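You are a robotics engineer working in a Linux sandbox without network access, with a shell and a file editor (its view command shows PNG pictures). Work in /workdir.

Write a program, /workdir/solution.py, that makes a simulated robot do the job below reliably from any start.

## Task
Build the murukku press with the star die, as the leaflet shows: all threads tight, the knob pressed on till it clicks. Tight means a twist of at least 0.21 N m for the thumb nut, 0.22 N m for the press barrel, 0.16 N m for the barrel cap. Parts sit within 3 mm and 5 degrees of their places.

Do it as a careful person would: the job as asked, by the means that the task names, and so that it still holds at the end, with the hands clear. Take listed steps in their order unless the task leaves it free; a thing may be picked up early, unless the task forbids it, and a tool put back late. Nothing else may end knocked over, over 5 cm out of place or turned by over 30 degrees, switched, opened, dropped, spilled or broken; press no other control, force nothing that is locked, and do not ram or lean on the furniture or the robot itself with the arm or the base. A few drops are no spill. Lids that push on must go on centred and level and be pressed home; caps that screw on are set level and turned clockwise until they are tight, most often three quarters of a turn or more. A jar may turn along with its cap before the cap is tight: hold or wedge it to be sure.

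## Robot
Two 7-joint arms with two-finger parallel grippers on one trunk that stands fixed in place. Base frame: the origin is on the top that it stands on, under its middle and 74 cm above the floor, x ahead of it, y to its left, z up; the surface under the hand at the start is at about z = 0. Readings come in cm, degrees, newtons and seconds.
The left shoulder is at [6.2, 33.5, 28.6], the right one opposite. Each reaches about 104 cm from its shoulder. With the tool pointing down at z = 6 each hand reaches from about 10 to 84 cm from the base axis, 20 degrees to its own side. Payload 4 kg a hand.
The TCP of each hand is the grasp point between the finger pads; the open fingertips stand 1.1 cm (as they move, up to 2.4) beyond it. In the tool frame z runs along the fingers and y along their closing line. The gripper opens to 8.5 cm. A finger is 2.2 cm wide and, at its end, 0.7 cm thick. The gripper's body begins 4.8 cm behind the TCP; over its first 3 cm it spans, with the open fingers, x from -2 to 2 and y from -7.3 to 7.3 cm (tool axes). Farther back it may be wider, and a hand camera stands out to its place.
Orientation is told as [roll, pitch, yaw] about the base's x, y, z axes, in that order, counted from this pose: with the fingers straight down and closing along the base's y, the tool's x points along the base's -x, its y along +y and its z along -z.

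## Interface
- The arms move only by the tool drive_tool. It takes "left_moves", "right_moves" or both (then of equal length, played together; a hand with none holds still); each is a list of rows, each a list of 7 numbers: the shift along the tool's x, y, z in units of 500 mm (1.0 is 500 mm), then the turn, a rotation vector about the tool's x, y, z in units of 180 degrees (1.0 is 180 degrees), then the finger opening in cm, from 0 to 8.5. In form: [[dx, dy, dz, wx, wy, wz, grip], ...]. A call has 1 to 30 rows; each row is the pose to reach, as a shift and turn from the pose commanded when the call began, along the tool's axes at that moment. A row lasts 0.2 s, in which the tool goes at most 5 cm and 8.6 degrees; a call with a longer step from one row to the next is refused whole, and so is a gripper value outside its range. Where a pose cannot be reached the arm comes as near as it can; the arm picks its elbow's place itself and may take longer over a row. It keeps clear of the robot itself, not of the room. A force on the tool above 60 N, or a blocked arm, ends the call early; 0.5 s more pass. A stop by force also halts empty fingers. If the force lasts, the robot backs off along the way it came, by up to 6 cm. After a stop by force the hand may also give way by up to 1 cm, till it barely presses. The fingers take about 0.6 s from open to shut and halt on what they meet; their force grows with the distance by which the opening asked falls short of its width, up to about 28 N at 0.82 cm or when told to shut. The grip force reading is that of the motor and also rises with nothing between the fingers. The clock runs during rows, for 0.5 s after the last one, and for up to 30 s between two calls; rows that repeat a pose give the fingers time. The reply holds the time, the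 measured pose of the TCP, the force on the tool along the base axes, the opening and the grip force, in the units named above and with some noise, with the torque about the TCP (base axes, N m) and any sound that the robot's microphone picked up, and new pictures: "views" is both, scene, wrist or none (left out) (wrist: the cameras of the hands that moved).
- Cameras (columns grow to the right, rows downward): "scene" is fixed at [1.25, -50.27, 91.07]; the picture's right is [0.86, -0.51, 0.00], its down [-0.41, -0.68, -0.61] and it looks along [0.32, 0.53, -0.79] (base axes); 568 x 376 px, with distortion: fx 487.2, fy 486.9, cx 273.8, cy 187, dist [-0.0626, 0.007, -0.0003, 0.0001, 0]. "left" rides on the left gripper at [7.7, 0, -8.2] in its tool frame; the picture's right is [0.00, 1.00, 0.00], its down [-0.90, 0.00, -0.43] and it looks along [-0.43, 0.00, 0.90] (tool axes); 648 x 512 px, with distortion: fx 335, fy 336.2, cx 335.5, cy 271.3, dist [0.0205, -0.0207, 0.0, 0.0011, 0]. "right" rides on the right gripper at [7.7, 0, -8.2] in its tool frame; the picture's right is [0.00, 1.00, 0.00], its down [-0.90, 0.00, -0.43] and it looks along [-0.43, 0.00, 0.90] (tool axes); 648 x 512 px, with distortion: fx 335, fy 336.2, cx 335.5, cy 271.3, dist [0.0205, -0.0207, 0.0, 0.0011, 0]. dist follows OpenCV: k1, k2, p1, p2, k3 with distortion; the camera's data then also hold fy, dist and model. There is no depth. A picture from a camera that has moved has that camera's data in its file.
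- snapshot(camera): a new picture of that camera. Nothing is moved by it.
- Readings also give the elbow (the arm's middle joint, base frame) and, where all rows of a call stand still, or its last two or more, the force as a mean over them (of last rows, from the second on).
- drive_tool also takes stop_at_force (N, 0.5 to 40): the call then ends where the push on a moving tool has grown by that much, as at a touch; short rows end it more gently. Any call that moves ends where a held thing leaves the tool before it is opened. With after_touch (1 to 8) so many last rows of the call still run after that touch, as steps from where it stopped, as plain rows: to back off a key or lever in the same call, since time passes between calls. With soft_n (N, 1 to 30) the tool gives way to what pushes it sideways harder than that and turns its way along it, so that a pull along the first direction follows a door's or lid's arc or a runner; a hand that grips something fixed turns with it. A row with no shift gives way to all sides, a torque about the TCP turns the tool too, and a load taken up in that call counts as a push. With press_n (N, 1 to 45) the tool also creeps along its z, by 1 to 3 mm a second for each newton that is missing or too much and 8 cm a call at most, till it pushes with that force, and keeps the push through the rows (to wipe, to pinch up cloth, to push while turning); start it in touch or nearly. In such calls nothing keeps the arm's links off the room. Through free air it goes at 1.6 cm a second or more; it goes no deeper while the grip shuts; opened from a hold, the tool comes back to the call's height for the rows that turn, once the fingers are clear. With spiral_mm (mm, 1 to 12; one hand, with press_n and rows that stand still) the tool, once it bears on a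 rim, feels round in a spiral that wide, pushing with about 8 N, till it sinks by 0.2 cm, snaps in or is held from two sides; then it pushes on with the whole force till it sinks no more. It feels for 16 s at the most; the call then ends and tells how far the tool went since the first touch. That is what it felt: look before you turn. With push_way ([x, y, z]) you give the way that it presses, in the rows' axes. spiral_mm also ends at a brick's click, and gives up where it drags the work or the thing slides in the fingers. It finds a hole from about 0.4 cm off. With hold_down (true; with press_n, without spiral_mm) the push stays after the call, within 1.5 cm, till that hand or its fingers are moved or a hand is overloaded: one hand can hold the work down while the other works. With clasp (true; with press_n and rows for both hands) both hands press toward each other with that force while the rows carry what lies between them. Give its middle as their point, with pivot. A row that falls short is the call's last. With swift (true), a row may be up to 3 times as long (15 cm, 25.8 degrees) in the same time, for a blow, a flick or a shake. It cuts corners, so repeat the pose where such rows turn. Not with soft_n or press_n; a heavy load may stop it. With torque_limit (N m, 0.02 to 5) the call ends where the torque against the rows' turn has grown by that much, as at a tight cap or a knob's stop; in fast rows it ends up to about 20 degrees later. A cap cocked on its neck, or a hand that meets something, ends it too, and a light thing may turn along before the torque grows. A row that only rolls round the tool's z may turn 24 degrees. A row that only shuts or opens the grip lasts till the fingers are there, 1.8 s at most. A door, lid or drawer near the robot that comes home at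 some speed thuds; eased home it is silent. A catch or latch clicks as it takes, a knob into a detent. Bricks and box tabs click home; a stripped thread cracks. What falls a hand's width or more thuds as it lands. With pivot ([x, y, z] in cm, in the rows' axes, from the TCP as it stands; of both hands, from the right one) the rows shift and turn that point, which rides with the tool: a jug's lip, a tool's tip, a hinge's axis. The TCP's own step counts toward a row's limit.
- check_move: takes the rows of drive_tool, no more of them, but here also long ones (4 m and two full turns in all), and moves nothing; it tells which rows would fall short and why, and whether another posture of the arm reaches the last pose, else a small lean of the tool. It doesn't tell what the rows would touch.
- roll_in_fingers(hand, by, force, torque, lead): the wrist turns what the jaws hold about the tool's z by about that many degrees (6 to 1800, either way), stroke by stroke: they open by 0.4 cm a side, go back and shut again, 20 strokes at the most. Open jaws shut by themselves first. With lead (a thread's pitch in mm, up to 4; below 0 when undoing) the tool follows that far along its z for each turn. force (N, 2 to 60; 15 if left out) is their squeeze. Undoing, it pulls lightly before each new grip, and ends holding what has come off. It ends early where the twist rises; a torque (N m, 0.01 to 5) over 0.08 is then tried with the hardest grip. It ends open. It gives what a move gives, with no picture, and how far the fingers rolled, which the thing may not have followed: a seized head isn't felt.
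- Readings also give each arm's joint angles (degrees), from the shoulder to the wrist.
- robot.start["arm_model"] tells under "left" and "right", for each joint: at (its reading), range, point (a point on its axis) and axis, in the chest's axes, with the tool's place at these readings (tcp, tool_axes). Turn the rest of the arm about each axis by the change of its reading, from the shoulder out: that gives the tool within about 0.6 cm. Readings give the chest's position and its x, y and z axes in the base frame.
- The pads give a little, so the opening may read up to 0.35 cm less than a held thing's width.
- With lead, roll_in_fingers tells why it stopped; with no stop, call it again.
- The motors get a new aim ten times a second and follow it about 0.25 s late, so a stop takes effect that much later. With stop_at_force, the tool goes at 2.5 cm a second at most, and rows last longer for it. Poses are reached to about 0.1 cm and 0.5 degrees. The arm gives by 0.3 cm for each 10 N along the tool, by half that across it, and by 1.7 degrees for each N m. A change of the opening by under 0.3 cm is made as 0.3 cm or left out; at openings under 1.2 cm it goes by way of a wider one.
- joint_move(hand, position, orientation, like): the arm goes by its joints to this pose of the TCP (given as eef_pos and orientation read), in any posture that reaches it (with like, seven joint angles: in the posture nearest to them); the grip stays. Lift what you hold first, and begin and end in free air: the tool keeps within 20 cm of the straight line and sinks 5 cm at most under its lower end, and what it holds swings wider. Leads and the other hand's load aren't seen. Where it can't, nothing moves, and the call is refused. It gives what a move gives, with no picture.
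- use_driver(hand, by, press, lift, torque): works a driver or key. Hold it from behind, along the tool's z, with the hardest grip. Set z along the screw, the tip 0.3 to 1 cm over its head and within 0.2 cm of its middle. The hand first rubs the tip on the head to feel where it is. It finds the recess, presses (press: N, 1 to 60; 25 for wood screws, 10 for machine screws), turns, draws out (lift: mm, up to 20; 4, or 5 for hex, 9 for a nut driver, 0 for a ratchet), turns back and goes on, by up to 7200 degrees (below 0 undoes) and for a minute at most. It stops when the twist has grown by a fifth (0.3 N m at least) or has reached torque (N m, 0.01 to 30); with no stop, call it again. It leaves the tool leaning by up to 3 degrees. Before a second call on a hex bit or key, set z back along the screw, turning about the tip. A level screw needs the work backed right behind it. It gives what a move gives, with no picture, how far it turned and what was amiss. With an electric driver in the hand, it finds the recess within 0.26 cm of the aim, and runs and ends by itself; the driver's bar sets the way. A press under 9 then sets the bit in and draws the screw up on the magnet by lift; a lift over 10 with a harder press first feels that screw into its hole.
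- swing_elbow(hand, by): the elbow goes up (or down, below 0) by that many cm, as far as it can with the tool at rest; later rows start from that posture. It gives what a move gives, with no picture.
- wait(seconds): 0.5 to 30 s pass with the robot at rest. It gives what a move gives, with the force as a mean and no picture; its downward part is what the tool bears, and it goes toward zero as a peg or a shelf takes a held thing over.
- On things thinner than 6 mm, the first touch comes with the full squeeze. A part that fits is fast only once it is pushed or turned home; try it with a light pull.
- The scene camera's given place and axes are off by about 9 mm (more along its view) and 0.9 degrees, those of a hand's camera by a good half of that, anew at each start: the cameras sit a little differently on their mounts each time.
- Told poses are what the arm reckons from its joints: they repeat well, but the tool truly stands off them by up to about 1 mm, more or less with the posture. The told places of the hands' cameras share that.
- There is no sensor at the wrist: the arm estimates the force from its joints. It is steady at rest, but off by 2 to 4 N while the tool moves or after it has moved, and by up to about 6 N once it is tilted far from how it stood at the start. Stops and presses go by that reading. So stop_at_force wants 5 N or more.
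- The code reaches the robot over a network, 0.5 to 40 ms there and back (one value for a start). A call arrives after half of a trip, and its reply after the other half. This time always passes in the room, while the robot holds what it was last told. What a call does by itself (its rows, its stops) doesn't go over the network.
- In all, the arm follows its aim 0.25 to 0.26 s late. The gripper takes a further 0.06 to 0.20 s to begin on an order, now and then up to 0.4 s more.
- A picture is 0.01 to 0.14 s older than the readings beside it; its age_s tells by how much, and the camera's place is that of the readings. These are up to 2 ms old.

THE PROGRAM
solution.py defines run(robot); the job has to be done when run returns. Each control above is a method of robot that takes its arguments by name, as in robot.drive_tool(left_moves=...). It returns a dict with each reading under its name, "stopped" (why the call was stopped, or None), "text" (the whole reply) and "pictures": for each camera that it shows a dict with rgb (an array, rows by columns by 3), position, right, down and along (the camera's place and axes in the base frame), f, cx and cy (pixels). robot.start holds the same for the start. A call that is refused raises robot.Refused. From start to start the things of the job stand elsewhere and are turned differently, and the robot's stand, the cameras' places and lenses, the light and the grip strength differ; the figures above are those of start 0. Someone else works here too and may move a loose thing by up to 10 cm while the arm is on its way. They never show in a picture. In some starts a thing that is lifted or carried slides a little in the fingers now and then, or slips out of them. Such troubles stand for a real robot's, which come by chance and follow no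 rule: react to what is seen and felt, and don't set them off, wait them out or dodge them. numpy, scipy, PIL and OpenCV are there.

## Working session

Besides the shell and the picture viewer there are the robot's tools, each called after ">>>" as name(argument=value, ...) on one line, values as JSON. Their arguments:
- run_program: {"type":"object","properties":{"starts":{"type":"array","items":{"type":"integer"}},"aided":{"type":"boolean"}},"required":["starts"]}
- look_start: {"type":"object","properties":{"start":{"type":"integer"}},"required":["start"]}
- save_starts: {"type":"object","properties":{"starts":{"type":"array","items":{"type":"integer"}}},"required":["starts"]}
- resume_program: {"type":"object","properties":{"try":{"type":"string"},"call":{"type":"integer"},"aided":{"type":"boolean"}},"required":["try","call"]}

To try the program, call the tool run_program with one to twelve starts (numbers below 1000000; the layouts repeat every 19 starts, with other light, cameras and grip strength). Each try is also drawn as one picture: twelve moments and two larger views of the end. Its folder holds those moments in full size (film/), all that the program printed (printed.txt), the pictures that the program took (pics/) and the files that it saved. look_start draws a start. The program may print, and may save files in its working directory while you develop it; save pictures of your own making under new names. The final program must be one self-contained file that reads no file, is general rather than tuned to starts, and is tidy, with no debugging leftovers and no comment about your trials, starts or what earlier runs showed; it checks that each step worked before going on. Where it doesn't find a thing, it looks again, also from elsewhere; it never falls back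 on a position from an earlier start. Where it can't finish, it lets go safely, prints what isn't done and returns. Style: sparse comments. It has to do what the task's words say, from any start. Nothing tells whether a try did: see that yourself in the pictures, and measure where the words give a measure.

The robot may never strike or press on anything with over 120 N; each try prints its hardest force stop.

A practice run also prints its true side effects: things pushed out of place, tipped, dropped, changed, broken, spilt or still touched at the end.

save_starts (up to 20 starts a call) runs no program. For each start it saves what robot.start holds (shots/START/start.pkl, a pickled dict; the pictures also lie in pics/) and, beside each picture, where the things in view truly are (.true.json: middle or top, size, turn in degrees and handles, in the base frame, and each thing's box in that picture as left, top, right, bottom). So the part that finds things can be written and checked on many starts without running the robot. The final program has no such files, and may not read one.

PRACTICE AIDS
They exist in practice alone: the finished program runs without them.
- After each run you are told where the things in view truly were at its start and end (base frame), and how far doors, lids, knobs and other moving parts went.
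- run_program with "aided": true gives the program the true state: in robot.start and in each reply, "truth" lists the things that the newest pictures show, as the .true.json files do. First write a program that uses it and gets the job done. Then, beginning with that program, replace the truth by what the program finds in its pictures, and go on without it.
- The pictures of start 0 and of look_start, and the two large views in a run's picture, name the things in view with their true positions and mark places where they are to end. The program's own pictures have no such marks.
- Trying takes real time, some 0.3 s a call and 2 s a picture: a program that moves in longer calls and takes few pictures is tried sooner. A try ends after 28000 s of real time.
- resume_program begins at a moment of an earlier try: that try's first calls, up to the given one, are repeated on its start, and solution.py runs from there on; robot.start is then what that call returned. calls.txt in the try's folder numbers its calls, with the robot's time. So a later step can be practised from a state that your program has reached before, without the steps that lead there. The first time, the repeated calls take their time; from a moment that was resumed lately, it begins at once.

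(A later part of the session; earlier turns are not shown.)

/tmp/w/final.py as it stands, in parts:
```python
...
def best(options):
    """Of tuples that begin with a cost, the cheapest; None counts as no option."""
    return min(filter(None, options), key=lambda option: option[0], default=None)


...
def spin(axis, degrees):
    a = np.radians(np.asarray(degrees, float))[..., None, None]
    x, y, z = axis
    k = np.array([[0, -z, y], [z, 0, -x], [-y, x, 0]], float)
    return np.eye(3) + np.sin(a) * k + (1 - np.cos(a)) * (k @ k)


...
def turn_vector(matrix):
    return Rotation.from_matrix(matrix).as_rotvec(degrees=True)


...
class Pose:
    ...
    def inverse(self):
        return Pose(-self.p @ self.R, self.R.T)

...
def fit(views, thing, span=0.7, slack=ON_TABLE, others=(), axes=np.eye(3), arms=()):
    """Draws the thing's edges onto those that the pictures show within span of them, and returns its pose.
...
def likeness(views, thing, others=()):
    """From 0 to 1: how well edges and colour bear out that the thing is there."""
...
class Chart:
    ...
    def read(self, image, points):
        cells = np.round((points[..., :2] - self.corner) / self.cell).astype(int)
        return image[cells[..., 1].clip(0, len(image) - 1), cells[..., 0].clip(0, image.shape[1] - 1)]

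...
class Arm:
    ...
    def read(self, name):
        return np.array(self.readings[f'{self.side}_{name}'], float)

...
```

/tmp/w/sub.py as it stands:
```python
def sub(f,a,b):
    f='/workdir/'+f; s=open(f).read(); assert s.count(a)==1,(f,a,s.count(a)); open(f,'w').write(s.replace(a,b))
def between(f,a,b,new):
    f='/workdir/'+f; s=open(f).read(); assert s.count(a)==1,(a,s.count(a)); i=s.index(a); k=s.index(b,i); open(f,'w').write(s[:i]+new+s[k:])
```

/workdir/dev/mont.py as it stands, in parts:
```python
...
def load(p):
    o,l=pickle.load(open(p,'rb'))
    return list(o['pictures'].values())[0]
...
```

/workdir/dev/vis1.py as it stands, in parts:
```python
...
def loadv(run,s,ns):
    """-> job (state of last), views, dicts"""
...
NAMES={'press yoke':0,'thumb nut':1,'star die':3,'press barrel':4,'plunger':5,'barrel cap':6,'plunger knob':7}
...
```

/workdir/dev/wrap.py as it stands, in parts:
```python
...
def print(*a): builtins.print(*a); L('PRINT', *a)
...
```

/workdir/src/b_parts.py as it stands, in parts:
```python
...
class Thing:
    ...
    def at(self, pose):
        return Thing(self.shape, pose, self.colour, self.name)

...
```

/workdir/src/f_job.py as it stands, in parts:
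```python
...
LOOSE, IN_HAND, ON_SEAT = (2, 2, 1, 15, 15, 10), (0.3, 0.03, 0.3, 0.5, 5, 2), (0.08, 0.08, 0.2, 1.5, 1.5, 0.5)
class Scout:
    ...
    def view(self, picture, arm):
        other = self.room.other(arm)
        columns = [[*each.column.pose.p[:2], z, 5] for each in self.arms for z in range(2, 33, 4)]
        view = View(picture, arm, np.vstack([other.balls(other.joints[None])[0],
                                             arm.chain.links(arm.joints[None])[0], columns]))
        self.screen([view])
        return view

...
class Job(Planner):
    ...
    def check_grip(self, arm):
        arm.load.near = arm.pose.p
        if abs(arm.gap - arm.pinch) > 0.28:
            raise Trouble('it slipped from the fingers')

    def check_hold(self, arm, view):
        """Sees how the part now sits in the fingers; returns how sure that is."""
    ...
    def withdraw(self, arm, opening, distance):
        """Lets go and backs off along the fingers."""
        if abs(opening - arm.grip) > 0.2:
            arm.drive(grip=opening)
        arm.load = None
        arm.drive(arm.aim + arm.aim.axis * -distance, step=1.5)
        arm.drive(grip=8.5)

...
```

```bash
cd /workdir; sed -n 400,900p src/f_job.py
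```

```text
        arm.stance = part.resting(part.pose.R)
        part.lose(part.middle)
        arm.drive(arm.aim + Z * 3.5, step=1.5)
        self.check_grip(arm)
        return True

    def close_on(self, arm, part, pose):
        arm.drive(grip=0)
        if abs(arm.gap - part.width) > 0.3:
            part.lose(pose.p)
            raise Trouble('the fingers missed it')
        hold = arm.pose.inverse() @ pose
        arm.load, arm.hold, arm.pinch = part, hold + Y * -hold(Z * part.pinch)[1], arm.gap

    def check_grip(self, arm):
        arm.load.near = arm.pose.p
        if abs(arm.gap - arm.pinch) > 0.28:
            raise Trouble('it slipped from the fingers')

    def check_hold(self, arm, view):
        """Sees how the part now sits in the fingers; returns how sure that is."""
        part, options, pad = arm.load, [], Pose(Z * 1.5)
        self.check_grip(arm)
        for x, z, lean in ((0, 0, 0), (0, 0.4, 0), (0.3, 0, 0), (-0.3, 0, 0), (0, 0.1, 8), (0, 0.1, -8)):
            guess = view.tool @ pad @ Pose([x, 0, z], spin(Y, lean)) @ pad.inverse() @ arm.hold
            pose = fit([view], part.at(guess), 0.35, IN_HAND, axes=view.tool.R)
            options.append((0.04 * bool(options) - likeness([view], part.at(pose)), pose))
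        doubt, pose = best(options)
        arm.hold = view.tool.inverse() @ pose
        return -doubt

    def withdraw(self, arm, opening, distance):
        """Lets go and backs off along the fingers."""
        if abs(opening - arm.grip) > 0.2:
            arm.drive(grip=opening)
        arm.load = None
        arm.drive(arm.aim + arm.aim.axis * -distance, step=1.5)
        arm.drive(grip=8.5)

    def hand_over(self, giver):
        """The other hand takes the part by its top; returns that arm."""
        part, taker = giver.load, self.room.other(giver)
        for _, given, taken, grasp in itertools.islice(self.meetings(giver, part, giver.hold), 8):
            with contextlib.suppress(NoWay):
                self.travel(giver, given)
                self.travel(taker, taken)
                break
        else:
            raise Trouble('there is no room for both hands')
        self.check_hold(giver, self.look(giver))
        pose = giver.pose @ giver.hold
        tool = pose @ grasp
        taker.drive(tool + tool.axis * (1 - STANDOFF), part.width + 1.2)
        if taker.drive(tool, step=0.5, stop_at_force=10)['stopped']:
            raise Trouble('the hands are in each other\'s way')
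        self.check_grip(giver)
        self.close_on(taker, part, pose)
        taker.stance = Pose()
        self.withdraw(giver, part.width + 1.2, STANDOFF)
        self.check_grip(taker)
        return taker

    def put_down(self, arm, takers):
        part = arm.load
        found = self.at_spot(arm, part, arm.hold.inverse(), arm.stance, takers)
        if not found:
            raise Trouble('there is no place to put it down')
        _, q, pose = found
        self.travel(arm, q)
        self.check_hold(arm, self.look(arm))
        tool = part.nearest(pose, arm.aim @ arm.hold) @ arm.hold.inverse()
        arm.drive(tool + Z * 1.0, step=1.5)
        arm.drive(tool + Z * -0.25, step=0.12, stop_at_force=7)
        self.check_grip(arm)
        arm.drive(arm.pose + Z * 0.03)
        self.withdraw(arm, part.width + 1.5, STANDOFF)
        part.pose = pose

    def locate_base(self, view, step, held=()):
        """The pose of the step's base as this hand sees it."""
        others = [*held, *(thing for thing in self.press if thing is not step.base)]
        return fit([view], step.base, 0.25, (0.1, 0.1, 0.01, 0.01, 0.01, 0.2), others)

    def lower(self, arm, step):
        """Brings the held part onto its seat; returns the pose of the base."""
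        part = step.part
        found = self.at_seat(arm, step, arm.hold.inverse())
        if not found:
            raise Trouble('the seat is out of reach')
        self.travel(arm, found[1])

        def height():
            self.check_grip(arm)
            return (arm.pose @ arm.hold).p[2]

        for _ in range(3):
            view = self.look(arm)
            if self.check_hold(arm, view) < 0.45:
                raise Trouble('it does not sit right in the fingers')
            base = self.locate_base(view, step, [part.at(view.tool @ arm.hold)])
            tool = part.nearest(step.seat(0, base), arm.aim @ arm.hold) @ arm.hold.inverse()
            arm.drive(tool + Z * (step.entry + 0.7), step=1)
            arm.drive(tool + Z * (step.home if step.lead else step.stop - 0.35), step=0.12, stop_at_force=7)
            if height() > step.stop + 0.3:
                arm.drive(dwell=3, press_n=10, spiral_mm=3)
            sunk = step.lead and height() < 0.4 * step.stop + 0.6 * step.home
            if height() < step.stop + 0.3 and not sunk:
                return base
            self.draw_up(arm, step)
            if sunk:
                raise NoThread('it meets no thread')
        raise Trouble('it does not go on')

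    def draw_up(self, arm, step):
        """Lifts the held part straight off its seat."""
        rise = step.entry + HOVER - (arm.aim @ arm.hold).p[2]
        stopped = arm.drive(arm.aim + Z * rise, step=0.5, stop_at_force=20)['stopped']
        self.check_grip(arm)
        if stopped:
            arm.load = None
            raise Trouble('it does not come off')

    def reach_seat(self, step):
        """Brings an open hand over a part that is on its seat; returns the arm and the pose of the base."""
        found = best(self.price(arm, self.at_seat(arm, step, step.part.grasp())) for arm in self.arms)
        if not found:
            raise Trouble('the seat is out of reach')
        _, arm, q = found
        self.travel(arm, q)
        base = self.locate_base(self.look(arm), step, [step.part])
        step.part.lose(base.p)
        return arm, base

    def straddle(self, arm, step, base):
        """Centres the open fingers on a part that is on its seat."""
        arm.drive(grip=max(arm.grip, step.part.width + 0.9))
        arm.load = None
        tool = upright(step.seat(step.home + 0.3 + step.part.grasp().p[2], base).p, bearing(arm.aim.R[:, 0]))
        if arm.drive(tool, step=0.5, stop_at_force=14)['stopped']:
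            raise Trouble('the fingers cannot get round it')

    def roll(self, arm, step, base, **how):
        """Turns the part on its seat; returns why that ended and how far the fingers rolled."""
        self.straddle(arm, step, base)
        reply = arm.call('roll_in_fingers', hand=arm.side, **how)
        arm.aim, arm.grip, why = arm.pose, arm.gap, reply['stopped'] or ''
        if 'hold nothing' in why:
            raise Trouble('it fell off')
        return why, abs(reply.get('fingers rolled', 0))

    def tighten(self, arm, step, base):
        """Screws the part down until the twist is reached twice running; tells whether it went the whole way."""
        turned = stops = 0
        for _ in range(10):
            why, degrees = self.roll(arm, step, base, by=720, torque=step.torque, lead=step.lead)
            turned, stops = turned + degrees, stops + 1 if 'torque asked' in why or 'too hard' in why else 0
            if stops > 1:
                step.fastened = True
                return turned > 0.7 * step.thread
            if not stops and turned > step.thread + 1000:
                break
        raise Trouble('it does not come tight')

    def take_off(self, step):
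        """Takes a part off its seat again; returns the arm that holds it."""
        part = step.part
        arm, base = self.reach_seat(step)
        self.straddle(arm, step, base)
        step.fastened = False
        for _ in range(int(step.thread / 720) + 3 if step.lead else 0):
            self.roll(arm, step, base, by=-720, force=30, torque=3 * step.torque, lead=-step.lead)
            if arm.gap < part.width + 0.3:
                break
        self.close_on(arm, part, step.seat(step.stop, base))
        arm.stance = Pose()
        self.draw_up(arm, step)
        return arm

    def push(self, arm, step, base, forces):
        """Pushes on top of the part with shut fingers, harder each time, until it clicks."""
        part = step.part
        arm.drive(grip=max(arm.grip, part.width + 1.2))
        arm.load = None
        top = step.stop + 2 * part.shape.middle[2] + fingertips(0)
        over = upright(step.seat(top + 1, base).p, bearing(arm.aim.R[:, 0]))
        arm.drive(over, step=1.5)
        arm.drive(grip=0)
        arm.drive(over + Z * (step.home - step.stop - 1.2), step=0.15, stop_at_force=6)
        for force in forces:
            arm.drive(dwell=8, press_n=force)
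            if arm.clicked or arm.pose.p[2] < top + step.home - step.stop - 1:
                break
        arm.drive(over, step=0.5)
        step.fastened = step.clicks and (arm.clicked or step.fastened)

    def confirm(self, arm, step, base, felt):
        """Lets go and, unless it was felt to go home, sees whether the part sits where it belongs."""
        part = step.part
        top = max(thing.pose(thing.shape.cloud)[:, 2].max() for thing in (*self.press, part.at(step.seat(step.stop))))
        self.withdraw(arm, max(arm.grip, part.width + 1.2), top + 5.5 - arm.aim.p[2])
        view = self.look(arm)
        seen = part.at(fit([view], part.at(step.seat(step.home, base)), 0.25, ON_SEAT, self.press))
        pose = step.base.pose @ base.inverse() @ seen.pose
        if not (felt or likeness([view], seen, self.press) > 0.45 and step.done(pose)):
            raise Trouble('it is not home')
        part.pose = pose

    def mount(self, step):
        part = step.part
        if not part.pose:
            self.hunt(step)
        if step.done(part.pose):
            return
        seated = (step.fastens or part is self.die) and step.meets(part.pose, step.stop)
        if seated and not step.lead:
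            arm, base = self.reach_seat(step)
        else:
            take = self.fetch if not seated else self.turn_over if step.wrong_end else self.take_off
            arm = take(step)
            step.fastened = step.wrong_end = False
            base = self.lower(arm, step)
        part.lose(arm.pose.p)
        felt = step.lead and self.tighten(arm, step, base)
        if step.clicks or seated and not step.lead:
            self.push(arm, step, base, (14, 24, 34, 45) if step.clicks else (8,))
        self.confirm(arm, step, base, felt)

    def turn_over(self, step):
        """Takes the part off its seat; returns the arm that then holds it by its other end."""
        arm = self.take_off(step)
        arm.hold, arm.stance = step.part.flipped(arm.hold), step.part.flipped(arm.stance)
        return self.hand_over(arm)

    def set_aside(self, step):
        if not step.part.pose:
            self.hunt(step)
        if step.meets(step.part.pose, step.entry):
            self.put_down(self.take_off(step), self.arms)

    def free_hands(self):
        """Backs the empty hands off, then puts down what is still held."""
        for arm in sorted(self.arms, key=lambda arm: bool(arm.load)):
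            part = arm.load
            if part:
                part.lose(arm.pose.p)
                if arm.gap > 0.5:
                    with contextlib.suppress(Trouble):
                        self.put_down(arm, self.arms)
            if arm.grip < 8.4:
                part = arm.load
                if part:
                    part.lose(arm.pose.p)
                self.withdraw(arm, max(arm.gap + 1, part.width + 1 if part else 0), STANDOFF)

    def attempt(self, action, step):
        """Carries out the action, and after a setback looks where the part is and tries again."""
        for self.setbacks in range(6):
            try:
                return action(step)
            except Trouble as trouble:
                print(f'{step.part.name}: {trouble}')
                self.free_hands()
                if isinstance(trouble, NoThread) and step.base.two_way:
                    raise
        raise Trouble(f'the {step.part.name} could not be handled')

    def go_back_to(self, part):
        """The barrel's ends look alike, but the cap may take on only one of them: clears the way to turn it over."""
        while True:
            step = self.steps[self.parts.index(self.press.pop())]
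            if step.part is part:
                step.wrong_end = True
                return
            self.attempt(self.set_aside, step)

    def build(self):
        self.survey()
        reversals = 0
        while len(self.press) <= len(self.steps):
            step = self.steps[len(self.press) - 1]
            part = step.part
            for arm in self.arms:
                arm.clicked = False
            try:
                self.attempt(self.mount, step)
            except NoThread:
                reversals += 1
                if reversals > 4:
                    raise
                self.go_back_to(step.base)
                continue
            level = Pose([*part.pose.p[:2], step.home], spin(Z, bearing(part.pose.R[:, 0])))
            part.pose = level if part is self.yoke else step.seat(step.home)
            self.press.append(part)


def run(robot):
    job = Job(robot)
    try:
        job.build()
        print('The press is built.')
    except Trouble as trouble:
        missing = ', '.join(part.name for part in job.parts if part not in job.press)
        print(f'Stopped: {trouble}. Not fitted: {missing}.')
    with contextlib.suppress(Trouble):
        for arm in job.arms:
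            if arm.parking is not None and not arm.parked:
                job.park(arm)
```

```bash
cd /workdir; cat dev/build.sh dev/wrap.py dev/sub.py dev/vis1.py dev/odd.py dev/slips.py dev/rolls.py; ls runs | tail -20; df -h /workdir | tail -1
```

```text
cd /workdir; cat src/[a-f]_*.py > /tmp/w/final.py
if [ "$1" = final ]; then cp /tmp/w/final.py solution.py; else cat /tmp/w/final.py dev/wrap.py $1 > solution.py; fi


# dev logging
import pickle, time, sys, builtins
np.set_printoptions(precision=2, suppress=True, linewidth=400, legacy='1.25')
_T0 = time.time(); _log = open('log.txt', 'w'); _n = [0]; _job = [None]
def L(*a): builtins.print(*a, file=_log, flush=True)
def print(*a): builtins.print(*a); L('PRINT', *a)
def _ps(P): return f'{P.p} {turn_vector(P.R).round()}' if P else 'None'
_call = Arm.call
def call(self, control, **k):
    h = self.side
    try: o = _call(self, control, **k)
    except Refusal as e: L('  REFUSED', h, control, e, np.round(k.get('like', 0))); raise
    if control != 'wait':
        opt = {a: b for a, b in k.items() if a not in ('left_moves', 'right_moves', 'hand', 'like', 'orientation', 'position')}
        L(f"  t{o['t']} r{time.time()-_T0:.0f} {h[0]} {control[:5]} {opt or ''}", self.read('eef_pos'), self.read('orientation'), 'F', self.read('force'), 'g', self.gap, self.joints.round().astype(int), o['stopped'] or '',
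          {a: b for a, b in o.items() if not a.startswith(('left', 'right', 'chest', 'stopped')) and a not in ('t', 'text', 'pictures', 'truth') and b} or '')
    return o
Arm.call = call
class _Spy:
    def __init__(s, r): s.r = r; s.truth = None
    def __getattr__(s, k): return getattr(s.r, k)
    def snapshot(s, **k):
        o = s.r.snapshot(**k); s.truth = o.get('truth'); return o
_look = Job.look
def look(self, arm):
    v = _look(self, arm); _n[0] += 1; who = sys._getframe(1).f_code.co_name; step = getattr(self, 'step', None)
    pic = dict(v.picture); pic['rgb'] = cv2.imencode('.png', pic['rgb'])[1]
    pickle.dump(dict(pic=pic, side=arm.side, rd={k: x for k, x in self.readings.items() if k not in ('pictures', 'text', 'truth')}, truth=self.robot.truth, eye=arm.eye, who=who,
                     step=self.parts.index(step.part) if step else -1, hold=arm.load and (arm.hold.p, arm.hold.R), press=[self.parts.index(p) for p in self.press[1:]], eyes=[a.eye for a in self.arms],
                     things=[t.pose and (t.pose.p, t.pose.R) for t in (self.stand, self.leaflet, self.rest, *self.parts)]), open(f'v{_n[0]:03d}.pkl', 'wb'))
    L(f'look {_n[0]} {who}', [(t['centre'], t['tilt']) for t in self.robot.truth or [] if step and step.part.name[-3:] in t['name'][-4:] and 'noodle' not in t['name']])
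    return v
Job.look = look
def _trace(name, after):
    f = getattr(Job, name)
    def g(self, *a):
        r = f(self, *a); L(name, *after(self, r, *a)); return r
    setattr(Job, name, g)
_trace('survey', lambda s, r: (_ps(s.stand.pose), [(p.name, p.pose and p.middle[:2].tolist()) for p in s.parts if not p.pose], _ps(s.rest.pose), _ps(s.leaflet.pose)))
_trace('still_there', lambda s, r, v, p, *a: (r, p.pose and p.middle, p.pose and round(p.pose.tilt), p.pose and round(likeness([v], p, s.others(p)), 2)))
_trace('seek', lambda s, r, v, st, *a: (r, st.part.pose and st.part.middle, st.part.pose and round(st.part.pose.tilt), st.part.pose and round(likeness(v, st.part, s.others(st.part)), 2)))
_trace('lower', lambda s, r, arm, st: ('base moved', r.p - st.base.pose.p, 'bottom', (arm.pose @ arm.hold).p, 'seat', st.seat(st.stop, r).p))
_like = likeness
def likeness(views, thing, others=()):
    r = _like(views, thing, others)
    if sys._getframe(1).f_code.co_name == 'confirm': L('confirm', thing.name, thing.pose.p, round(thing.pose.tilt, 1), round(r, 2))
    return r
_ch = Job.check_hold
def check_hold(self, arm, view):
    a = arm.hold; r = _ch(self, arm, view); b = arm.hold; m = Z * arm.load.pinch
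    L('hold', arm.load.name, b(m) - a(m), turn_vector(b.R @ a.R.T).round(1), round(r, 2)); return r
Job.check_hold = check_hold
_mount = Job.mount
def mount(self, step):
    self.step = step; L('=====', step.part.name); _job[0] = self
    if time.time() - _T0 > LIMIT: raise SystemExit('dev time limit')
    _mount(self, step)
Job.mount = mount
_sa = Job.set_aside
def set_aside(self, step):
    self.step = step; L('===== aside', step.part.name); _sa(self, step)
Job.set_aside = set_aside
_trace('tighten', lambda s, r, *a: (r,))
LIMIT = 10000
_run = run
def run(robot):
    try: _run(_Spy(robot))
    except SystemExit as e: print(e)
def sub(f,a,b):
    f='/workdir/'+f; s=open(f).read(); assert s.count(a)==1,(f,a,s.count(a)); open(f,'w').write(s.replace(a,b))
def between(f,a,b,new):
    f='/workdir/'+f; s=open(f).read(); assert s.count(a)==1,(a,s.count(a)); i=s.index(a); k=s.index(b,i); open(f,'w').write(s[:i]+new+s[k:])
import glob,pickle,time,sys
exec(''.join(open(f).read() for f in sorted(glob.glob('/workdir/src/[a-f]_*.py'))))
sys.path.insert(0,'/workdir/dev'); from mont import mont
np.set_printoptions(precision=2,suppress=True,linewidth=200)
class R_: pass
_st={}
def start_of(s):
    if s%19 not in _st: _st[s%19]=pickle.load(open(f'/workdir/shots/{s%19}/start.pkl','rb'))
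    return _st[s%19]
def loadv(run,s,ns):
    """-> job (state of last), views, dicts"""
    r=R_(); r.start=start_of(s); j=Job(r); vs=[]; ds=[]
    for n in ([ns] if isinstance(ns,int) else ns):
        d=pickle.load(open(f'/workdir/runs/{run:03d}_start{s}/v{n:03d}.pkl','rb')); ds.append(d)
        j.readings.update(d['rd']); arm=j.arms[HANDS.index(d['side'])]; arm.eye=d['eye']
        for t,p in zip((j.stand,j.leaflet,j.rest,*j.parts),d['things']): t.pose=p and Pose(*p)
        j.press=[j.stand]+[j.parts[k] for k in d.get('press',range(d['step']))]
        pic=dict(d['pic']); pic['rgb']=cv2.imdecode(pic['rgb'],1)
        if d['hold']: arm.load=j.parts[d['step']]; arm.hold=Pose(*d['hold']); arm.pinch=arm.gap
        vs.append(j.view(pic,arm))
    return j,vs,ds
def draw(v,things,scale=1,others=()):
    im=cv2.resize(v.picture['rgb'][...,::-1]*(0.6+0.4*(v.sight[...,None]>16)),None,fx=scale,fy=scale,interpolation=cv2.INTER_CUBIC).clip(0,255).astype(np.uint8)
    for t in things:
        f=t.pose and v.edges(t,others,2)
        if f:
            for q in (v.project(f[0])+.5)*scale-.5: cv2.circle(im,tuple(np.round(q).astype(int).tolist()),int(scale>1.5),(0,0,255),-1)
    return im
def crop(v,things,at,half=110,scale=2,others=()):
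    im=draw(v,things,scale,others); c=(v.project(at[None])[0]*scale).astype(int); h=half*scale
    im=cv2.copyMakeBorder(im,h,h,h,h,0); c=np.clip(c,0,[im.shape[1]-2*h,im.shape[0]-2*h]); return im[c[1]:c[1]+2*h,c[0]:c[0]+2*h]
NAMES={'press yoke':0,'thumb nut':1,'star die':3,'press barrel':4,'plunger':5,'barrel cap':6,'plunger knob':7}
def true_thing(j,t):
    """only for tilt 0/90/180"""
    p=j.parts[NAMES[t['name']]]; R=spin(Z,t['yaw'])@spin(Y,t['tilt']); return p.at(Pose(np.array(t['centre'])-R@p.shape.middle,R))
def count(run,s): return len(glob.glob(f'/workdir/runs/{run:03d}_start{s}/v*.pkl'))
import re,glob,sys,numpy as np
for f in sorted(glob.glob(f'/workdir/runs/{sys.argv[1]}_start*/log.txt')):
    mx=0; out=[]; part=''
    for l in open(f):
        if l.startswith('====='): part=l[6:].strip()
        m=re.search(r" F \[([^\]]*)\]",l)
        if m:
            F=np.linalg.norm([float(x) for x in m.group(1).split()])
            if F>9 and 'press_n' not in l: out.append(f'{part}:{l.split()[0]}:{l.split()[3]}:F{F:.0f}')
        if 'spiral' in l: out.append(part+':spiral')
        if 'REFUSED' in l: out.append(part+':refused')
        if l.startswith('tighten False'): out.append(part+':short')
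        if l.startswith('confirm') and float(l.split()[-1])<0.55: out.append(f'{part}:conf{l.split()[-1]}')
        if l.startswith('hold') and float(l.split()[-1])<0.6: out.append(f'{part}:hold{l.split()[-1]}')
        if l.startswith('still_there') and ('False' in l or float(l.split()[-1])<0.55): out.append(f'{part}:still{l.split()[1][0]}{l.split()[-1]}')
    print(f[14:-8],*out)
import re,glob,sys
for f in sorted(sum([glob.glob(f'/workdir/runs/{r}_start*/log.txt') for r in sys.argv[1:]],[])):
    L=open(f).read().split('\n')
    for i,l in enumerate(L):
        if l.startswith('PRINT') and ('slipped' in l or 'left the tool' in l):
            mv=[x for x in L[:i] if x.startswith('  t')]
            last=mv[-1]; m=re.search(r"t([\d.]+) r\d+ (\w) (\w+).*?(\[[^\]]*\]) (\[[^\]]*\]) F",last)
            nx=next((x for x in L[i:] if x.startswith('look')),''); sk=next((x for x in L[i:] if x.startswith('seek')),'')
            print(f[14:-8],l[6:22],m.group(3),m.group(4),m.group(5),'->',nx[nx.find('['):],'|',sk)
import re,sys,glob
for s in sys.argv[2:]:
    out=[f'{s}:']
    for l in open(f'/workdir/runs/{int(sys.argv[1]):03d}_start{s}/log.txt'):
        if l.startswith('====='): out.append('\n   '+l[6:].strip()[-6:])
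        m=re.match(r"  t(\S+) r\S+ . roll_ .*?\} \[(.*?)\].*? g (\S+) \[.*?\] (.*)",l)
        if m:
            w=m[4].strip(); r=re.search(r"rolled': ([-\d.]+)",w); 
            out.append(f"{float(r[1]):.0f}" if r else '?'); out[-1]+='T' if 'torque asked' in w else ('H'+re.search(r'about ([\d.]+)',w)[1] if 'too hard' in w else ('' if w.startswith('{') else '<'+w[:40]+'>'))
    print(*out)
015_start38
015_start39
015_start40
015_start41
015_start45
015_start46
015_start47
015_start48
015_start53
015_start54
015_start55
015_start56
016_start38
016_start39
016_start40
016_start42
016_start43
016_start44
016_start55
016_start56
/dev/vda        252G  3.2G   78G   4% /
```

```bash
cd /workdir; export OMP_NUM_THREADS=1 OPENBLAS_NUM_THREADS=1; mkdir -p /tmp/w; cat > /tmp/w/e.py <<'EOF'
exec(open('/workdir/dev/sub.py').read())
between('src/f_job.py', "    def check_hold(self, arm, view):", "    def withdraw(", '''    def check_hold(self, arm, view):
        """Sees how the part now sits in the fingers; returns how sure that is."""
        part, options, pad = arm.load, [], Pose(Z * 1.5)
        self.check_grip(arm)
        slight = (0, 0, 0), (0, 0.4, 0), (0.3, 0, 0), (-0.3, 0, 0), (0, 0.1, 8), (0, 0.1, -8)
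        for slides in (slight, itertools.product((-0.6, 0, 0.6), (0, 0.35, 0.7), (-14, 0, 14))):
            for x, z, lean in slides:
                guess = view.tool @ pad @ Pose([x, 0, z], spin(Y, lean)) @ pad.inverse() @ arm.hold
                pose = fit([view], part.at(guess), 0.35, IN_HAND, axes=view.tool.R)
                doubt = 0.04 * bool(options) + 0.04 * (slides is not slight)
                options.append((doubt - likeness([view], part.at(pose)), pose))
            if best(options)[0] < -0.65:
                break
        doubt, pose = best(options)
        arm.hold = view.tool.inverse() @ pose
        return -doubt

''')
EOF
python3 /tmp/w/e.py
cat > /tmp/w/t.py <<'EOF'
exec(open('/workdir/dev/vis1.py').read())
import re
for run,ss in ((16,[38,39,40,42,43,44,55,56]),(15,[41,45,46,47,48,53,54])):
  for s in ss:
    L=open(f'/workdir/runs/{run:03d}_start{s}/log.txt').read().split('\n')
    for i,l in enumerate(L):
        if l.startswith('hold') and float(l.split()[-1])<0.68:
            n=int([x for x in L[:i] if x.startswith('look')][-1].split()[1])
            j,vs,ds=loadv(run,s,n); v=vs[0]; arm=v.arm
            if not arm.load: continue
            a=arm.hold; t=time.time(); r=j.check_hold(arm,v); b=arm.hold; m=Z*arm.load.pinch
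            tr=[(t['centre'],t['tilt']) for t in ds[0]['truth'] if NAMES.get(t['name'])==min(ds[0]['step'],1 if ds[0]['step']==2 else 9)]
            P=v.tool@b
            print(run,s,n,l[5:],'->',b(m)-a(m),turn_vector(b.R@a.R.T).round(1),round(r,2),'mid',P(arm.load.shape.middle),round(P.tilt),tr,f'{time.time()-t:.1f}s')
EOF
python3 /tmp/w/t.py
```

```text
16 38 36 barrel [-0.49  0.01  0.06] [ 0.  -1.  -0.3] 0.65 -> [-0.49  0.01  0.06] [ 0.  -1.  -0.3] 0.65 mid [ 44.99 -29.69   7.62] 46 [([45.0, -29.7, 7.8], 135)] 0.4s
16 39 18 yoke [ 0.57 -0.02  0.08] [ 0.1 -2.   3.6] 0.46 -> [ 0.54 -0.01  0.31] [0.  0.5 3.7] 0.69 mid [29.11 20.61 12.08] 0 [([29.2, 20.6, 12.1], 0)] 1.3s
16 39 26 thumb nut [-0.05 -0.01  0.09] [ 0.1  0.6 -0. ] 0.64 -> [-0.05 -0.01  0.09] [ 0.1  0.6 -0. ] 0.64 mid [29.   27.05 12.06] 1 [([29.0, 27.1, 12.2], 0), ([29.0, 13.0, 8.1], 0)] 0.3s
16 39 35 barrel [-0.01  0.02  0.  ] [ 0.4 -1.1  0.1] 0.64 -> [-0.01  0.02  0.  ] [ 0.4 -1.1  0.1] 0.64 mid [29.01 20.14 14.59] 1 [([29.0, 20.1, 14.7], 180)] 0.4s
16 39 68 cap [-0.03 -0.02  0.06] [-0.1  0.6  0. ] 0.67 -> [-0.03 -0.02  0.06] [-0.1  0.6  0. ] 0.67 mid [28.95 20.09 23.27] 1 [([29.0, 20.2, 23.4], 0)] 0.1s
16 42 46 barrel [0.03 0.01 0.08] [-0.8 -0.4 -0.1] 0.67 -> [0.03 0.01 0.08] [-0.8 -0.4 -0.1] 0.67 mid [ 39.04 -10.05  14.49] 1 [([39.0, -10.1, 14.5], 1)] 0.1s
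16 44 36 barrel [-0.04  0.05 -0.06] [ 0.  -1.2  0.6] 0.67 -> [-0.04  0.05 -0.06] [ 0.  -1.2  0.6] 0.67 mid [44.94 10.03  8.01] 46 [([45.1, 9.9, 8.0], 135)] 0.1s
16 44 37 barrel [ 0.25  0.03 -0.01] [-0.6 -5.1 -0.7] 0.67 -> [ 0.25  0.03 -0.01] [-0.6 -5.1 -0.7] 0.67 mid [38.89 -9.69 14.52] 5 [([39.0, -9.9, 14.6], 179)] 0.1s
16 44 51 barrel [0.09 0.07 0.07] [ 0.1 -1.5  0. ] 0.6 -> [0.09 0.07 0.07] [ 0.1 -1.5  0. ] 0.6 mid [ 38.98 -10.03  14.46] 2 [([38.9, -10.0, 14.4], 0)] 0.4s
16 56 46 barrel [ 0.05 -0.02  0.  ] [ 0.4  0.6 -0.1] 0.66 -> [ 0.05 -0.02  0.  ] [ 0.4  0.6 -0.1] 0.66 mid [35.15 -3.89 14.56] 1 [([35.1, -3.9, 14.6], 1)] 0.1s
15 41 39 barrel [ 0.46 -0.02 -1.1 ] [ 0.5 -4.7  0.7] 0.35 -> [ 0.23 -0.05  1.3 ] [-0.2 -1.4 -0.1] 0.39 mid [39.18 -9.86 11.63] 2 [([39.0, -10.0, 11.3], 0)] 0.4s
15 47 43 barrel [-0.03 -0.   -0.08] [-0.1 -0.1 -0. ] 0.65 -> [-0.03 -0.   -0.08] [-0.1 -0.1 -0. ] 0.65 mid [28.96 19.9  14.64] 0 [([29.0, 19.9, 14.6], 0)] 0.1s
```

```bash
cd /workdir; bash dev/build.sh; python3 -c "import ast;ast.parse(open('solution.py').read())"
```

```text
(no output)
```

>>> run_program(starts=[55,41,45,46,47,48,49,50,51,52,53,54], aided=true)

```text
start 55: the program ran to its end; ended at 1567 s after 431 calls; force stops 0; side effects: none; picture: runs/017_start55/film.png
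truly, at the start (base frame, cm): press yoke middle [5.1, 14.4, 1.1], turned -86.0 degrees; star die middle [29.0, 24.6, 2.9], turned -109.0 degrees; plunger middle [35.6, -19.9, 6.1], turned 70.0 degrees; thumb nut middle [35.3, 2.7, 0.8], turned -152.0 degrees; thumb nut middle [12.9, 22.3, 0.8], turned -36.0 degrees; press barrel middle [33.3, -10.3, 2.4], turned -176.0 degrees; barrel cap middle [8.7, -15.3, 1.1], turned 147.0 degrees; plunger knob middle [21.5, -20.6, 2.0], turned -30.0 degrees; press leaflet middle [53.9, 5.9, 13.3], turned -90.0 degrees; noodle die middle [31.6, 32.1, 2.9], turned -109.0 degrees; die rest middle [30.3, 28.3, 1.3], turned -109.0 degrees
truly, at the end (base frame, cm): press yoke middle [23.9, 5.0, 7.3], turned -90.0 degrees; thumb nut middle [24.0, 12.0, 8.1], turned -126.0 degrees; thumb nut middle [24.0, -2.0, 8.1], turned 10.0 degrees; press barrel middle [23.9, 5.0, 11.3], turned -94.0 degrees; barrel cap middle [23.9, 5.0, 15.2], turned 144.0 degrees; plunger knob middle [23.9, 5.0, 20.4], turned -29.0 degrees
cap: it meets no thread
The press is built.

start 41: the program ran to its end; ended at 1100 s after 309 calls; force stops 0; side effects: none; picture: runs/017_start41/film.png
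truly, at the start (base frame, cm): press yoke middle [23.8, 12.9, 1.1], turned -177.0 degrees; star die middle [53.6, 7.9, 2.9], turned -79.0 degrees; plunger middle [49.8, -8.9, 6.1], turned -117.0 degrees; thumb nut middle [52.7, -2.3, 0.8], turned 142.0 degrees; thumb nut middle [39.4, 15.9, 0.8], turned 85.0 degrees; press barrel middle [41.0, -27.6, 2.4], turned 28.0 degrees; barrel cap middle [24.2, -6.6, 1.1], turned -76.0 degrees; plunger knob middle [47.2, -38.9, 2.0], turned 59.0 degrees; noodle die middle [52.1, 15.7, 2.9], turned -79.0 degrees; die rest middle [52.8, 11.8, 1.3], turned -79.0 degrees; dough basin middle [55.0, 40.0, 4.1], turned -90.0 degrees; press leaflet middle [68.5, -16.8, 13.3], turned -90.0 degrees
truly, at the end (base frame, cm): press yoke middle [39.0, -10.0, 7.3], turned 90.0 degrees; plunger middle [39.0, -10.0, 13.7], turned -118.0 degrees; thumb nut middle [39.0, -17.0, 8.1], turned 133.0 degrees; thumb nut middle [39.0, -3.0, 8.1], turned -178.0 degrees; press barrel middle [39.0, -10.0, 11.3], turned -132.0 degrees; barrel cap middle [39.0, -10.0, 15.2], turned 104.0 degrees; plunger knob middle [39.0, -10.0, 20.4], turned 59.0 degrees
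star die: it slipped from the fingers
The press is built.

start 45: the program ran to its end; ended at 1112 s after 316 calls; force stops 0; side effects: none; picture: runs/017_start45/film.png
truly, at the start (base frame, cm): press yoke middle [30.2, 21.2, 1.1], turned -94.0 degrees; star die middle [64.4, 8.1, 2.9], turned -68.0 degrees; plunger middle [35.4, -32.1, 6.1], turned -21.0 degrees; thumb nut middle [30.9, -1.4, 0.8], turned -13.0 degrees; thumb nut middle [47.3, 20.7, 0.8], turned 54.0 degrees; press barrel middle [31.0, -15.1, 2.4], turned -102.0 degrees; barrel cap middle [41.7, 6.8, 1.1], turned 59.0 degrees; plunger knob middle [33.4, -24.1, 2.0], turned -121.0 degrees; press leaflet middle [59.9, -20.9, 13.3], turned -86.0 degrees; noodle die middle [61.4, 15.5, 2.9], turned -68.0 degrees; die rest middle [62.9, 11.8, 1.3], turned -68.0 degrees; dough basin middle [55.0, 40.0, 4.1], turned -90.0 degrees
truly, at the end (base frame, cm): press yoke middle [39.0, -10.0, 7.3], turned -90.0 degrees; plunger middle [39.0, -10.0, 13.7], turned 7.0 degrees; thumb nut middle [39.0, -17.0, 8.1], turned 77.0 degrees; press barrel middle [39.0, -10.0, 11.3], turned 171.0 degrees; barrel cap middle [39.0, -10.0, 15.2], turned 151.0 degrees; plunger knob middle [39.0, -10.0, 20.4], turned -61.0 degrees
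The press is built.

start 46: the program ran to its end; ended at 1132 s after 327 calls; force stops 0; side effects: none; picture: runs/017_start46/film.png
truly, at the start (base frame, cm): press yoke middle [19.4, 12.7, 1.1], turned 50.0 degrees; star die middle [43.3, 5.0, 2.9], turned -77.0 degrees; plunger middle [34.0, -34.5, 6.1], turned 149.0 degrees; thumb nut middle [16.0, -10.8, 0.8], turned 24.0 degrees; thumb nut middle [37.6, 21.7, 0.8], turned -92.0 degrees; press barrel middle [20.4, -23.7, 2.4], turned -124.0 degrees; barrel cap middle [42.2, -24.5, 1.1], turned -142.0 degrees; plunger knob middle [24.5, -41.3, 2.0], turned -33.0 degrees; press leaflet middle [59.4, -8.2, 13.3], turned -89.0 degrees; noodle die middle [41.5, 12.8, 2.9], turned -77.0 degrees; die rest middle [42.4, 8.9, 1.3], turned -77.0 degrees; murukku tray middle [45.0, -60.0, 1.1], turned -2.0 degrees
truly, at the end (base frame, cm): press yoke middle [29.0, -10.1, 7.3], turned 90.0 degrees; plunger middle [29.0, -10.0, 13.7], turned -122.0 degrees; thumb nut middle [29.0, -3.0, 8.1], turned 163.0 degrees; thumb nut middle [29.0, -17.0, 8.1], turned 173.0 degrees; press barrel middle [29.0, -10.1, 11.3], turned -164.0 degrees; barrel cap middle [29.0, -10.1, 15.2], turned -144.0 degrees; plunger knob middle [29.0, -10.0, 20.4], turned 87.0 degrees
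The press is built.

start 47: the program ran to its end; ended at 1752 s after 483 calls; force stops 0; side effects: none; picture: runs/017_start47/film.png
truly, at the start (base frame, cm): press yoke middle [17.2, 38.9, 1.1], turned -97.0 degrees; star die middle [41.6, 33.4, 2.9], turned -90.0 degrees; plunger middle [24.0, -12.7, 6.1], turned 180.0 degrees; thumb nut middle [28.1, 36.6, 0.8], turned 20.0 degrees; thumb nut middle [10.7, 17.8, 0.8], turned -152.0 degrees; press barrel middle [42.3, 20.6, 2.4], turned 9.0 degrees; barrel cap middle [25.0, 0.5, 1.1], turned 174.0 degrees; plunger knob middle [19.7, 8.1, 2.0], turned 111.0 degrees; dough basin middle [45.0, 70.0, 4.1], turned -90.0 degrees; noodle die middle [41.7, 41.4, 2.9], turned -90.0 degrees; die rest middle [41.6, 37.4, 1.3], turned -90.0 degrees; press leaflet middle [58.5, 16.7, 13.3], turned -89.0 degrees
truly, at the end (base frame, cm): press yoke middle [29.0, 20.0, 7.3], turned -90.0 degrees; thumb nut middle [29.0, 27.0, 8.1], turned -46.0 degrees; thumb nut middle [29.0, 13.0, 8.1], turned -103.0 degrees; press barrel middle [29.0, 20.0, 11.3], turned -22.0 degrees; barrel cap middle [29.0, 20.0, 15.2], turned 45.0 degrees; plunger knob middle [29.0, 20.0, 20.4], turned 170.0 degrees
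plunger: it is not home
cap: it meets no thread
The press is built.

start 48: the program ran to its end; ended at 1097 s after 290 calls; force stops 0; side effects: none; picture: runs/017_start48/film.png
truly, at the start (base frame, cm): press yoke middle [21.5, 3.5, 1.1], turned -76.0 degrees; star die middle [42.3, 1.3, 2.9], turned -90.0 degrees; plunger middle [37.6, -43.1, 6.1], turned 44.0 degrees; thumb nut middle [24.0, -9.2, 0.8], turned -67.0 degrees; thumb nut middle [26.7, 16.3, 0.8], turned 34.0 degrees; press barrel middle [20.3, -26.4, 2.4], turned -57.0 degrees; barrel cap middle [47.6, -10.6, 1.1], turned 168.0 degrees; plunger knob middle [37.7, -34.2, 2.0], turned -115.0 degrees; noodle die middle [42.4, 9.3, 2.9], turned -90.0 degrees; die rest middle [42.4, 5.3, 1.3], turned -90.0 degrees; press leaflet middle [64.7, -19.5, 13.3], turned -88.0 degrees; dough basin middle [50.0, 35.0, 4.1], turned -90.0 degrees
truly, at the end (base frame, cm): press yoke middle [34.0, -15.0, 7.3], turned -90.0 degrees; plunger middle [34.0, -15.0, 13.7], turned 102.0 degrees; thumb nut middle [34.0, -22.0, 8.1], turned 14.0 degrees; thumb nut middle [34.0, -8.0, 8.1], turned -55.0 degrees; press barrel middle [34.0, -15.0, 11.3], turned 172.0 degrees; barrel cap middle [34.0, -15.0, 15.2], turned -100.0 degrees; plunger knob middle [34.0, -15.0, 20.4], turned -54.0 degrees
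The press is built.

start 49: the program ran to its end; ended at 1136 s after 312 calls; force stops 0; side effects: none; picture: runs/017_start49/film.png
truly, at the start (base frame, cm): press yoke middle [23.3, 18.3, 1.1], turned 126.0 degrees; star die middle [49.0, 14.3, 2.9], turned -56.0 degrees; plunger middle [54.1, -8.5, 6.1], turned 180.0 degrees; thumb nut middle [46.9, 0.6, 0.8], turned 175.0 degrees; thumb nut middle [22.8, -10.6, 0.8], turned 85.0 degrees; press barrel middle [43.7, -39.1, 2.4], turned 35.0 degrees; barrel cap middle [27.2, -19.9, 1.1], turned 77.0 degrees; plunger knob middle [43.3, -30.4, 2.0], turned -170.0 degrees; noodle die middle [44.5, 20.9, 2.9], turned -56.0 degrees; die rest middle [46.8, 17.6, 1.3], turned -56.0 degrees; press leaflet middle [68.7, -1.9, 13.3], turned -87.0 degrees
truly, at the end (base frame, cm): press yoke middle [38.9, -10.0, 7.3], turned 90.0 degrees; plunger middle [38.9, -10.0, 13.7], turned 152.0 degrees; thumb nut middle [39.0, -3.0, 8.1], turned -168.0 degrees; thumb nut middle [39.0, -17.0, 8.1], turned 170.0 degrees; press barrel middle [38.9, -10.0, 11.3], turned -128.0 degrees; barrel cap middle [38.9, -10.0, 15.2], turned -164.0 degrees; plunger knob middle [38.9, -10.0, 20.4], turned -173.0 degrees
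The press is built.

start 50: the program ran to its end; ended at 1707 s after 504 calls; force stops 0; side effects: none; picture: runs/017_start50/film.png
truly, at the start (base frame, cm): press yoke middle [26.1, 13.6, 1.1], turned -135.0 degrees; star die middle [52.0, 3.0, 2.9], turned -106.0 degrees; plunger middle [25.2, -23.4, 6.1], turned -32.0 degrees; thumb nut middle [45.7, -22.6, 0.8], turned 110.0 degrees; thumb nut middle [47.0, -4.9, 0.8], turned 155.0 degrees; press barrel middle [52.8, -13.2, 2.4], turned 28.0 degrees; barrel cap middle [15.6, -24.3, 1.1], turned -56.0 degrees; plunger knob middle [28.4, -6.8, 2.0], turned -25.0 degrees; noodle die middle [54.2, 10.7, 2.9], turned -106.0 degrees; die rest middle [53.1, 6.9, 1.3], turned -106.0 degrees; press leaflet middle [69.8, -20.7, 13.3], turned -91.0 degrees; murukku tray middle [55.0, -60.0, 1.1], turned -2.0 degrees
truly, at the end (base frame, cm): press yoke middle [39.0, -10.1, 7.3], turned -90.0 degrees; plunger middle [39.0, -10.0, 13.7], turned -1.0 degrees; thumb nut middle [39.0, -17.0, 8.1], turned 159.0 degrees; thumb nut middle [39.0, -3.0, 8.1], turned 152.0 degrees; press barrel middle [39.0, -10.1, 11.3], turned 6.0 degrees; barrel cap middle [39.0, -10.1, 15.2], turned -138.0 degrees; plunger knob middle [39.0, -10.0, 20.4], turned -101.0 degrees
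barrel: it meets no thread
cap: it meets no thread
barrel: stopped (left hand): the held thing left the tool; the commanded pose is now the measured one
knob: stopped (right hand): the held thing left the tool; the commanded pose is now the measured one
The press is built.

start 51: the program ran to its end; ended at 1127 s after 302 calls; force stops 0; side effects: none; picture: runs/017_start51/film.png
truly, at the start (base frame, cm): press yoke middle [49.3, -4.8, 1.1], turned -97.0 degrees; star die middle [54.8, 10.2, 2.9], turned -88.0 degrees; plunger middle [25.0, -12.4, 6.1], turned 91.0 degrees; thumb nut middle [49.3, -26.9, 0.8], turned -130.0 degrees; thumb nut middle [37.5, 22.6, 0.8], turned 74.0 degrees; press barrel middle [45.9, -40.9, 2.4], turned -94.0 degrees; barrel cap middle [59.8, -35.4, 1.1], turned 7.0 degrees; plunger knob middle [36.4, -34.0, 2.0], turned 46.0 degrees; noodle die middle [54.5, 18.2, 2.9], turned -88.0 degrees; die rest middle [54.7, 14.2, 1.3], turned -88.0 degrees; press leaflet middle [69.5, -7.7, 13.3], turned -91.0 degrees
truly, at the end (base frame, cm): press yoke middle [39.0, -10.1, 7.3], turned -90.0 degrees; plunger middle [39.0, -10.0, 13.7], turned 121.0 degrees; thumb nut middle [39.0, -3.0, 8.1], turned -82.0 degrees; thumb nut middle [39.0, -17.0, 8.1], turned -48.0 degrees; press barrel middle [39.0, -10.1, 11.3], turned -130.0 degrees; barrel cap middle [39.0, -10.1, 15.2], turned 66.0 degrees; plunger knob middle [39.0, -10.0, 20.4], turned 107.0 degrees
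The press is built.

start 52: the program ran to its end; ended at 1055 s after 285 calls; force stops 0; side effects: none; picture: runs/017_start52/film.png
truly, at the start (base frame, cm): press yoke middle [23.9, 14.5, 1.1], turned -90.0 degrees; star die middle [49.2, 15.6, 2.9], turned -67.0 degrees; plunger middle [43.4, -29.3, 6.1], turned 5.0 degrees; thumb nut middle [36.3, 6.8, 0.8], turned 79.0 degrees; thumb nut middle [25.1, -0.5, 0.8], turned -166.0 degrees; press barrel middle [53.7, -7.1, 2.4], turned -58.0 degrees; barrel cap middle [53.4, -22.2, 1.1], turned 58.0 degrees; plunger knob middle [56.8, -36.8, 2.0], turned -149.0 degrees; noodle die middle [46.1, 23.0, 2.9], turned -67.0 degrees; die rest middle [47.7, 19.3, 1.3], turned -67.0 degrees; press leaflet middle [69.9, -9.6, 13.3], turned -91.0 degrees; murukku tray middle [55.0, -60.0, 1.1], turned -2.0 degrees
truly, at the end (base frame, cm): press yoke middle [39.1, -10.0, 7.3], turned -90.0 degrees; star die middle [39.0, -10.0, 7.3], turned -64.0 degrees; plunger middle [39.1, -10.0, 13.7], turned 37.0 degrees; thumb nut middle [39.0, -3.0, 8.1], turned 102.0 degrees; thumb nut middle [39.0, -17.0, 8.1], turned -62.0 degrees; press barrel middle [39.1, -10.0, 11.3], turned 106.0 degrees; barrel cap middle [39.1, -10.0, 15.2], turned 176.0 degrees; plunger knob middle [39.1, -10.0, 20.4], turned -119.0 degrees
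The press is built.

start 53: the program ran to its end; ended at 925 s after 256 calls; force stops 0; side effects: none; picture: runs/017_start53/film.png
truly, at the start (base frame, cm): press yoke middle [40.6, 12.6, 1.1], turned 161.0 degrees; star die middle [59.2, -14.5, 2.9], turned 178.0 degrees; plunger middle [16.2, 20.2, 6.1], turned -75.0 degrees; thumb nut middle [35.2, -14.5, 0.8], turned 86.0 degrees; thumb nut middle [54.2, 13.5, 0.8], turned 163.0 degrees; press barrel middle [22.3, 0.2, 2.4], turned 73.0 degrees; barrel cap middle [9.2, -22.4, 1.1], turned 16.0 degrees; plunger knob middle [25.0, -16.7, 2.0], turned 164.0 degrees; press leaflet middle [35.4, -35.0, 13.3], turned -180.0 degrees; die rest middle [63.2, -14.6, 1.3], turned 178.0 degrees; noodle die middle [67.2, -14.8, 2.9], turned 178.0 degrees
truly, at the end (base frame, cm): press yoke middle [35.0, -4.0, 7.3], turned 180.0 degrees; plunger middle [35.0, -4.0, 13.7], turned -104.0 degrees; thumb nut middle [28.0, -4.0, 8.1], turned 51.0 degrees; thumb nut middle [42.0, -4.0, 8.1], turned 176.0 degrees; press barrel middle [35.0, -4.0, 11.3], turned -132.0 degrees; barrel cap middle [-0.5, -23.2, 1.1], turned 15.0 degrees; plunger knob middle [25.0, -16.7, 2.0], turned 164.0 degrees; press leaflet middle [35.4, -35.0, 13.3], turned -180.0 degrees
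cap: no hand can get at it
cap: no hand can get at it
cap: no hand can get at it
cap: no hand can get at it
cap: no hand can get at it
cap: no hand can get at it
Stopped: the cap could not be handled. Not fitted: cap, knob.

start 54: the program ran to its end; ended at 1174 s after 309 calls; force stops 0; side effects: none; picture: runs/017_start54/film.png
truly, at the start (base frame, cm): press yoke middle [4.8, 13.6, 1.1], turned 141.0 degrees; star die middle [38.5, 30.0, 2.9], turned -90.0 degrees; plunger middle [23.0, -14.3, 6.1], turned -135.0 degrees; thumb nut middle [38.3, 11.3, 0.8], turned -44.0 degrees; thumb nut middle [20.2, 27.5, 0.8], turned 45.0 degrees; press barrel middle [12.7, -2.1, 2.4], turned -167.0 degrees; barrel cap middle [34.9, -6.9, 1.1], turned -64.0 degrees; plunger knob middle [44.6, -18.8, 2.0], turned 131.0 degrees; noodle die middle [38.5, 38.0, 2.9], turned -90.0 degrees; dough basin middle [40.0, 60.0, 4.1], turned -90.0 degrees; press leaflet middle [54.1, 11.7, 13.3], turned -90.0 degrees; die rest middle [38.5, 34.0, 1.3], turned -90.0 degrees
truly, at the end (base frame, cm): press yoke middle [24.0, 10.0, 7.3], turned 90.0 degrees; plunger middle [24.0, 10.0, 13.7], turned -163.0 degrees; thumb nut middle [24.0, 17.0, 8.1], turned -17.0 degrees; thumb nut middle [24.0, 3.0, 8.1], turned 92.0 degrees; press barrel middle [24.0, 10.0, 11.3], turned -134.0 degrees; barrel cap middle [24.0, 10.0, 15.2], turned 114.0 degrees; plunger knob middle [24.0, 10.0, 20.4], turned -141.0 degrees
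The press is built.
```

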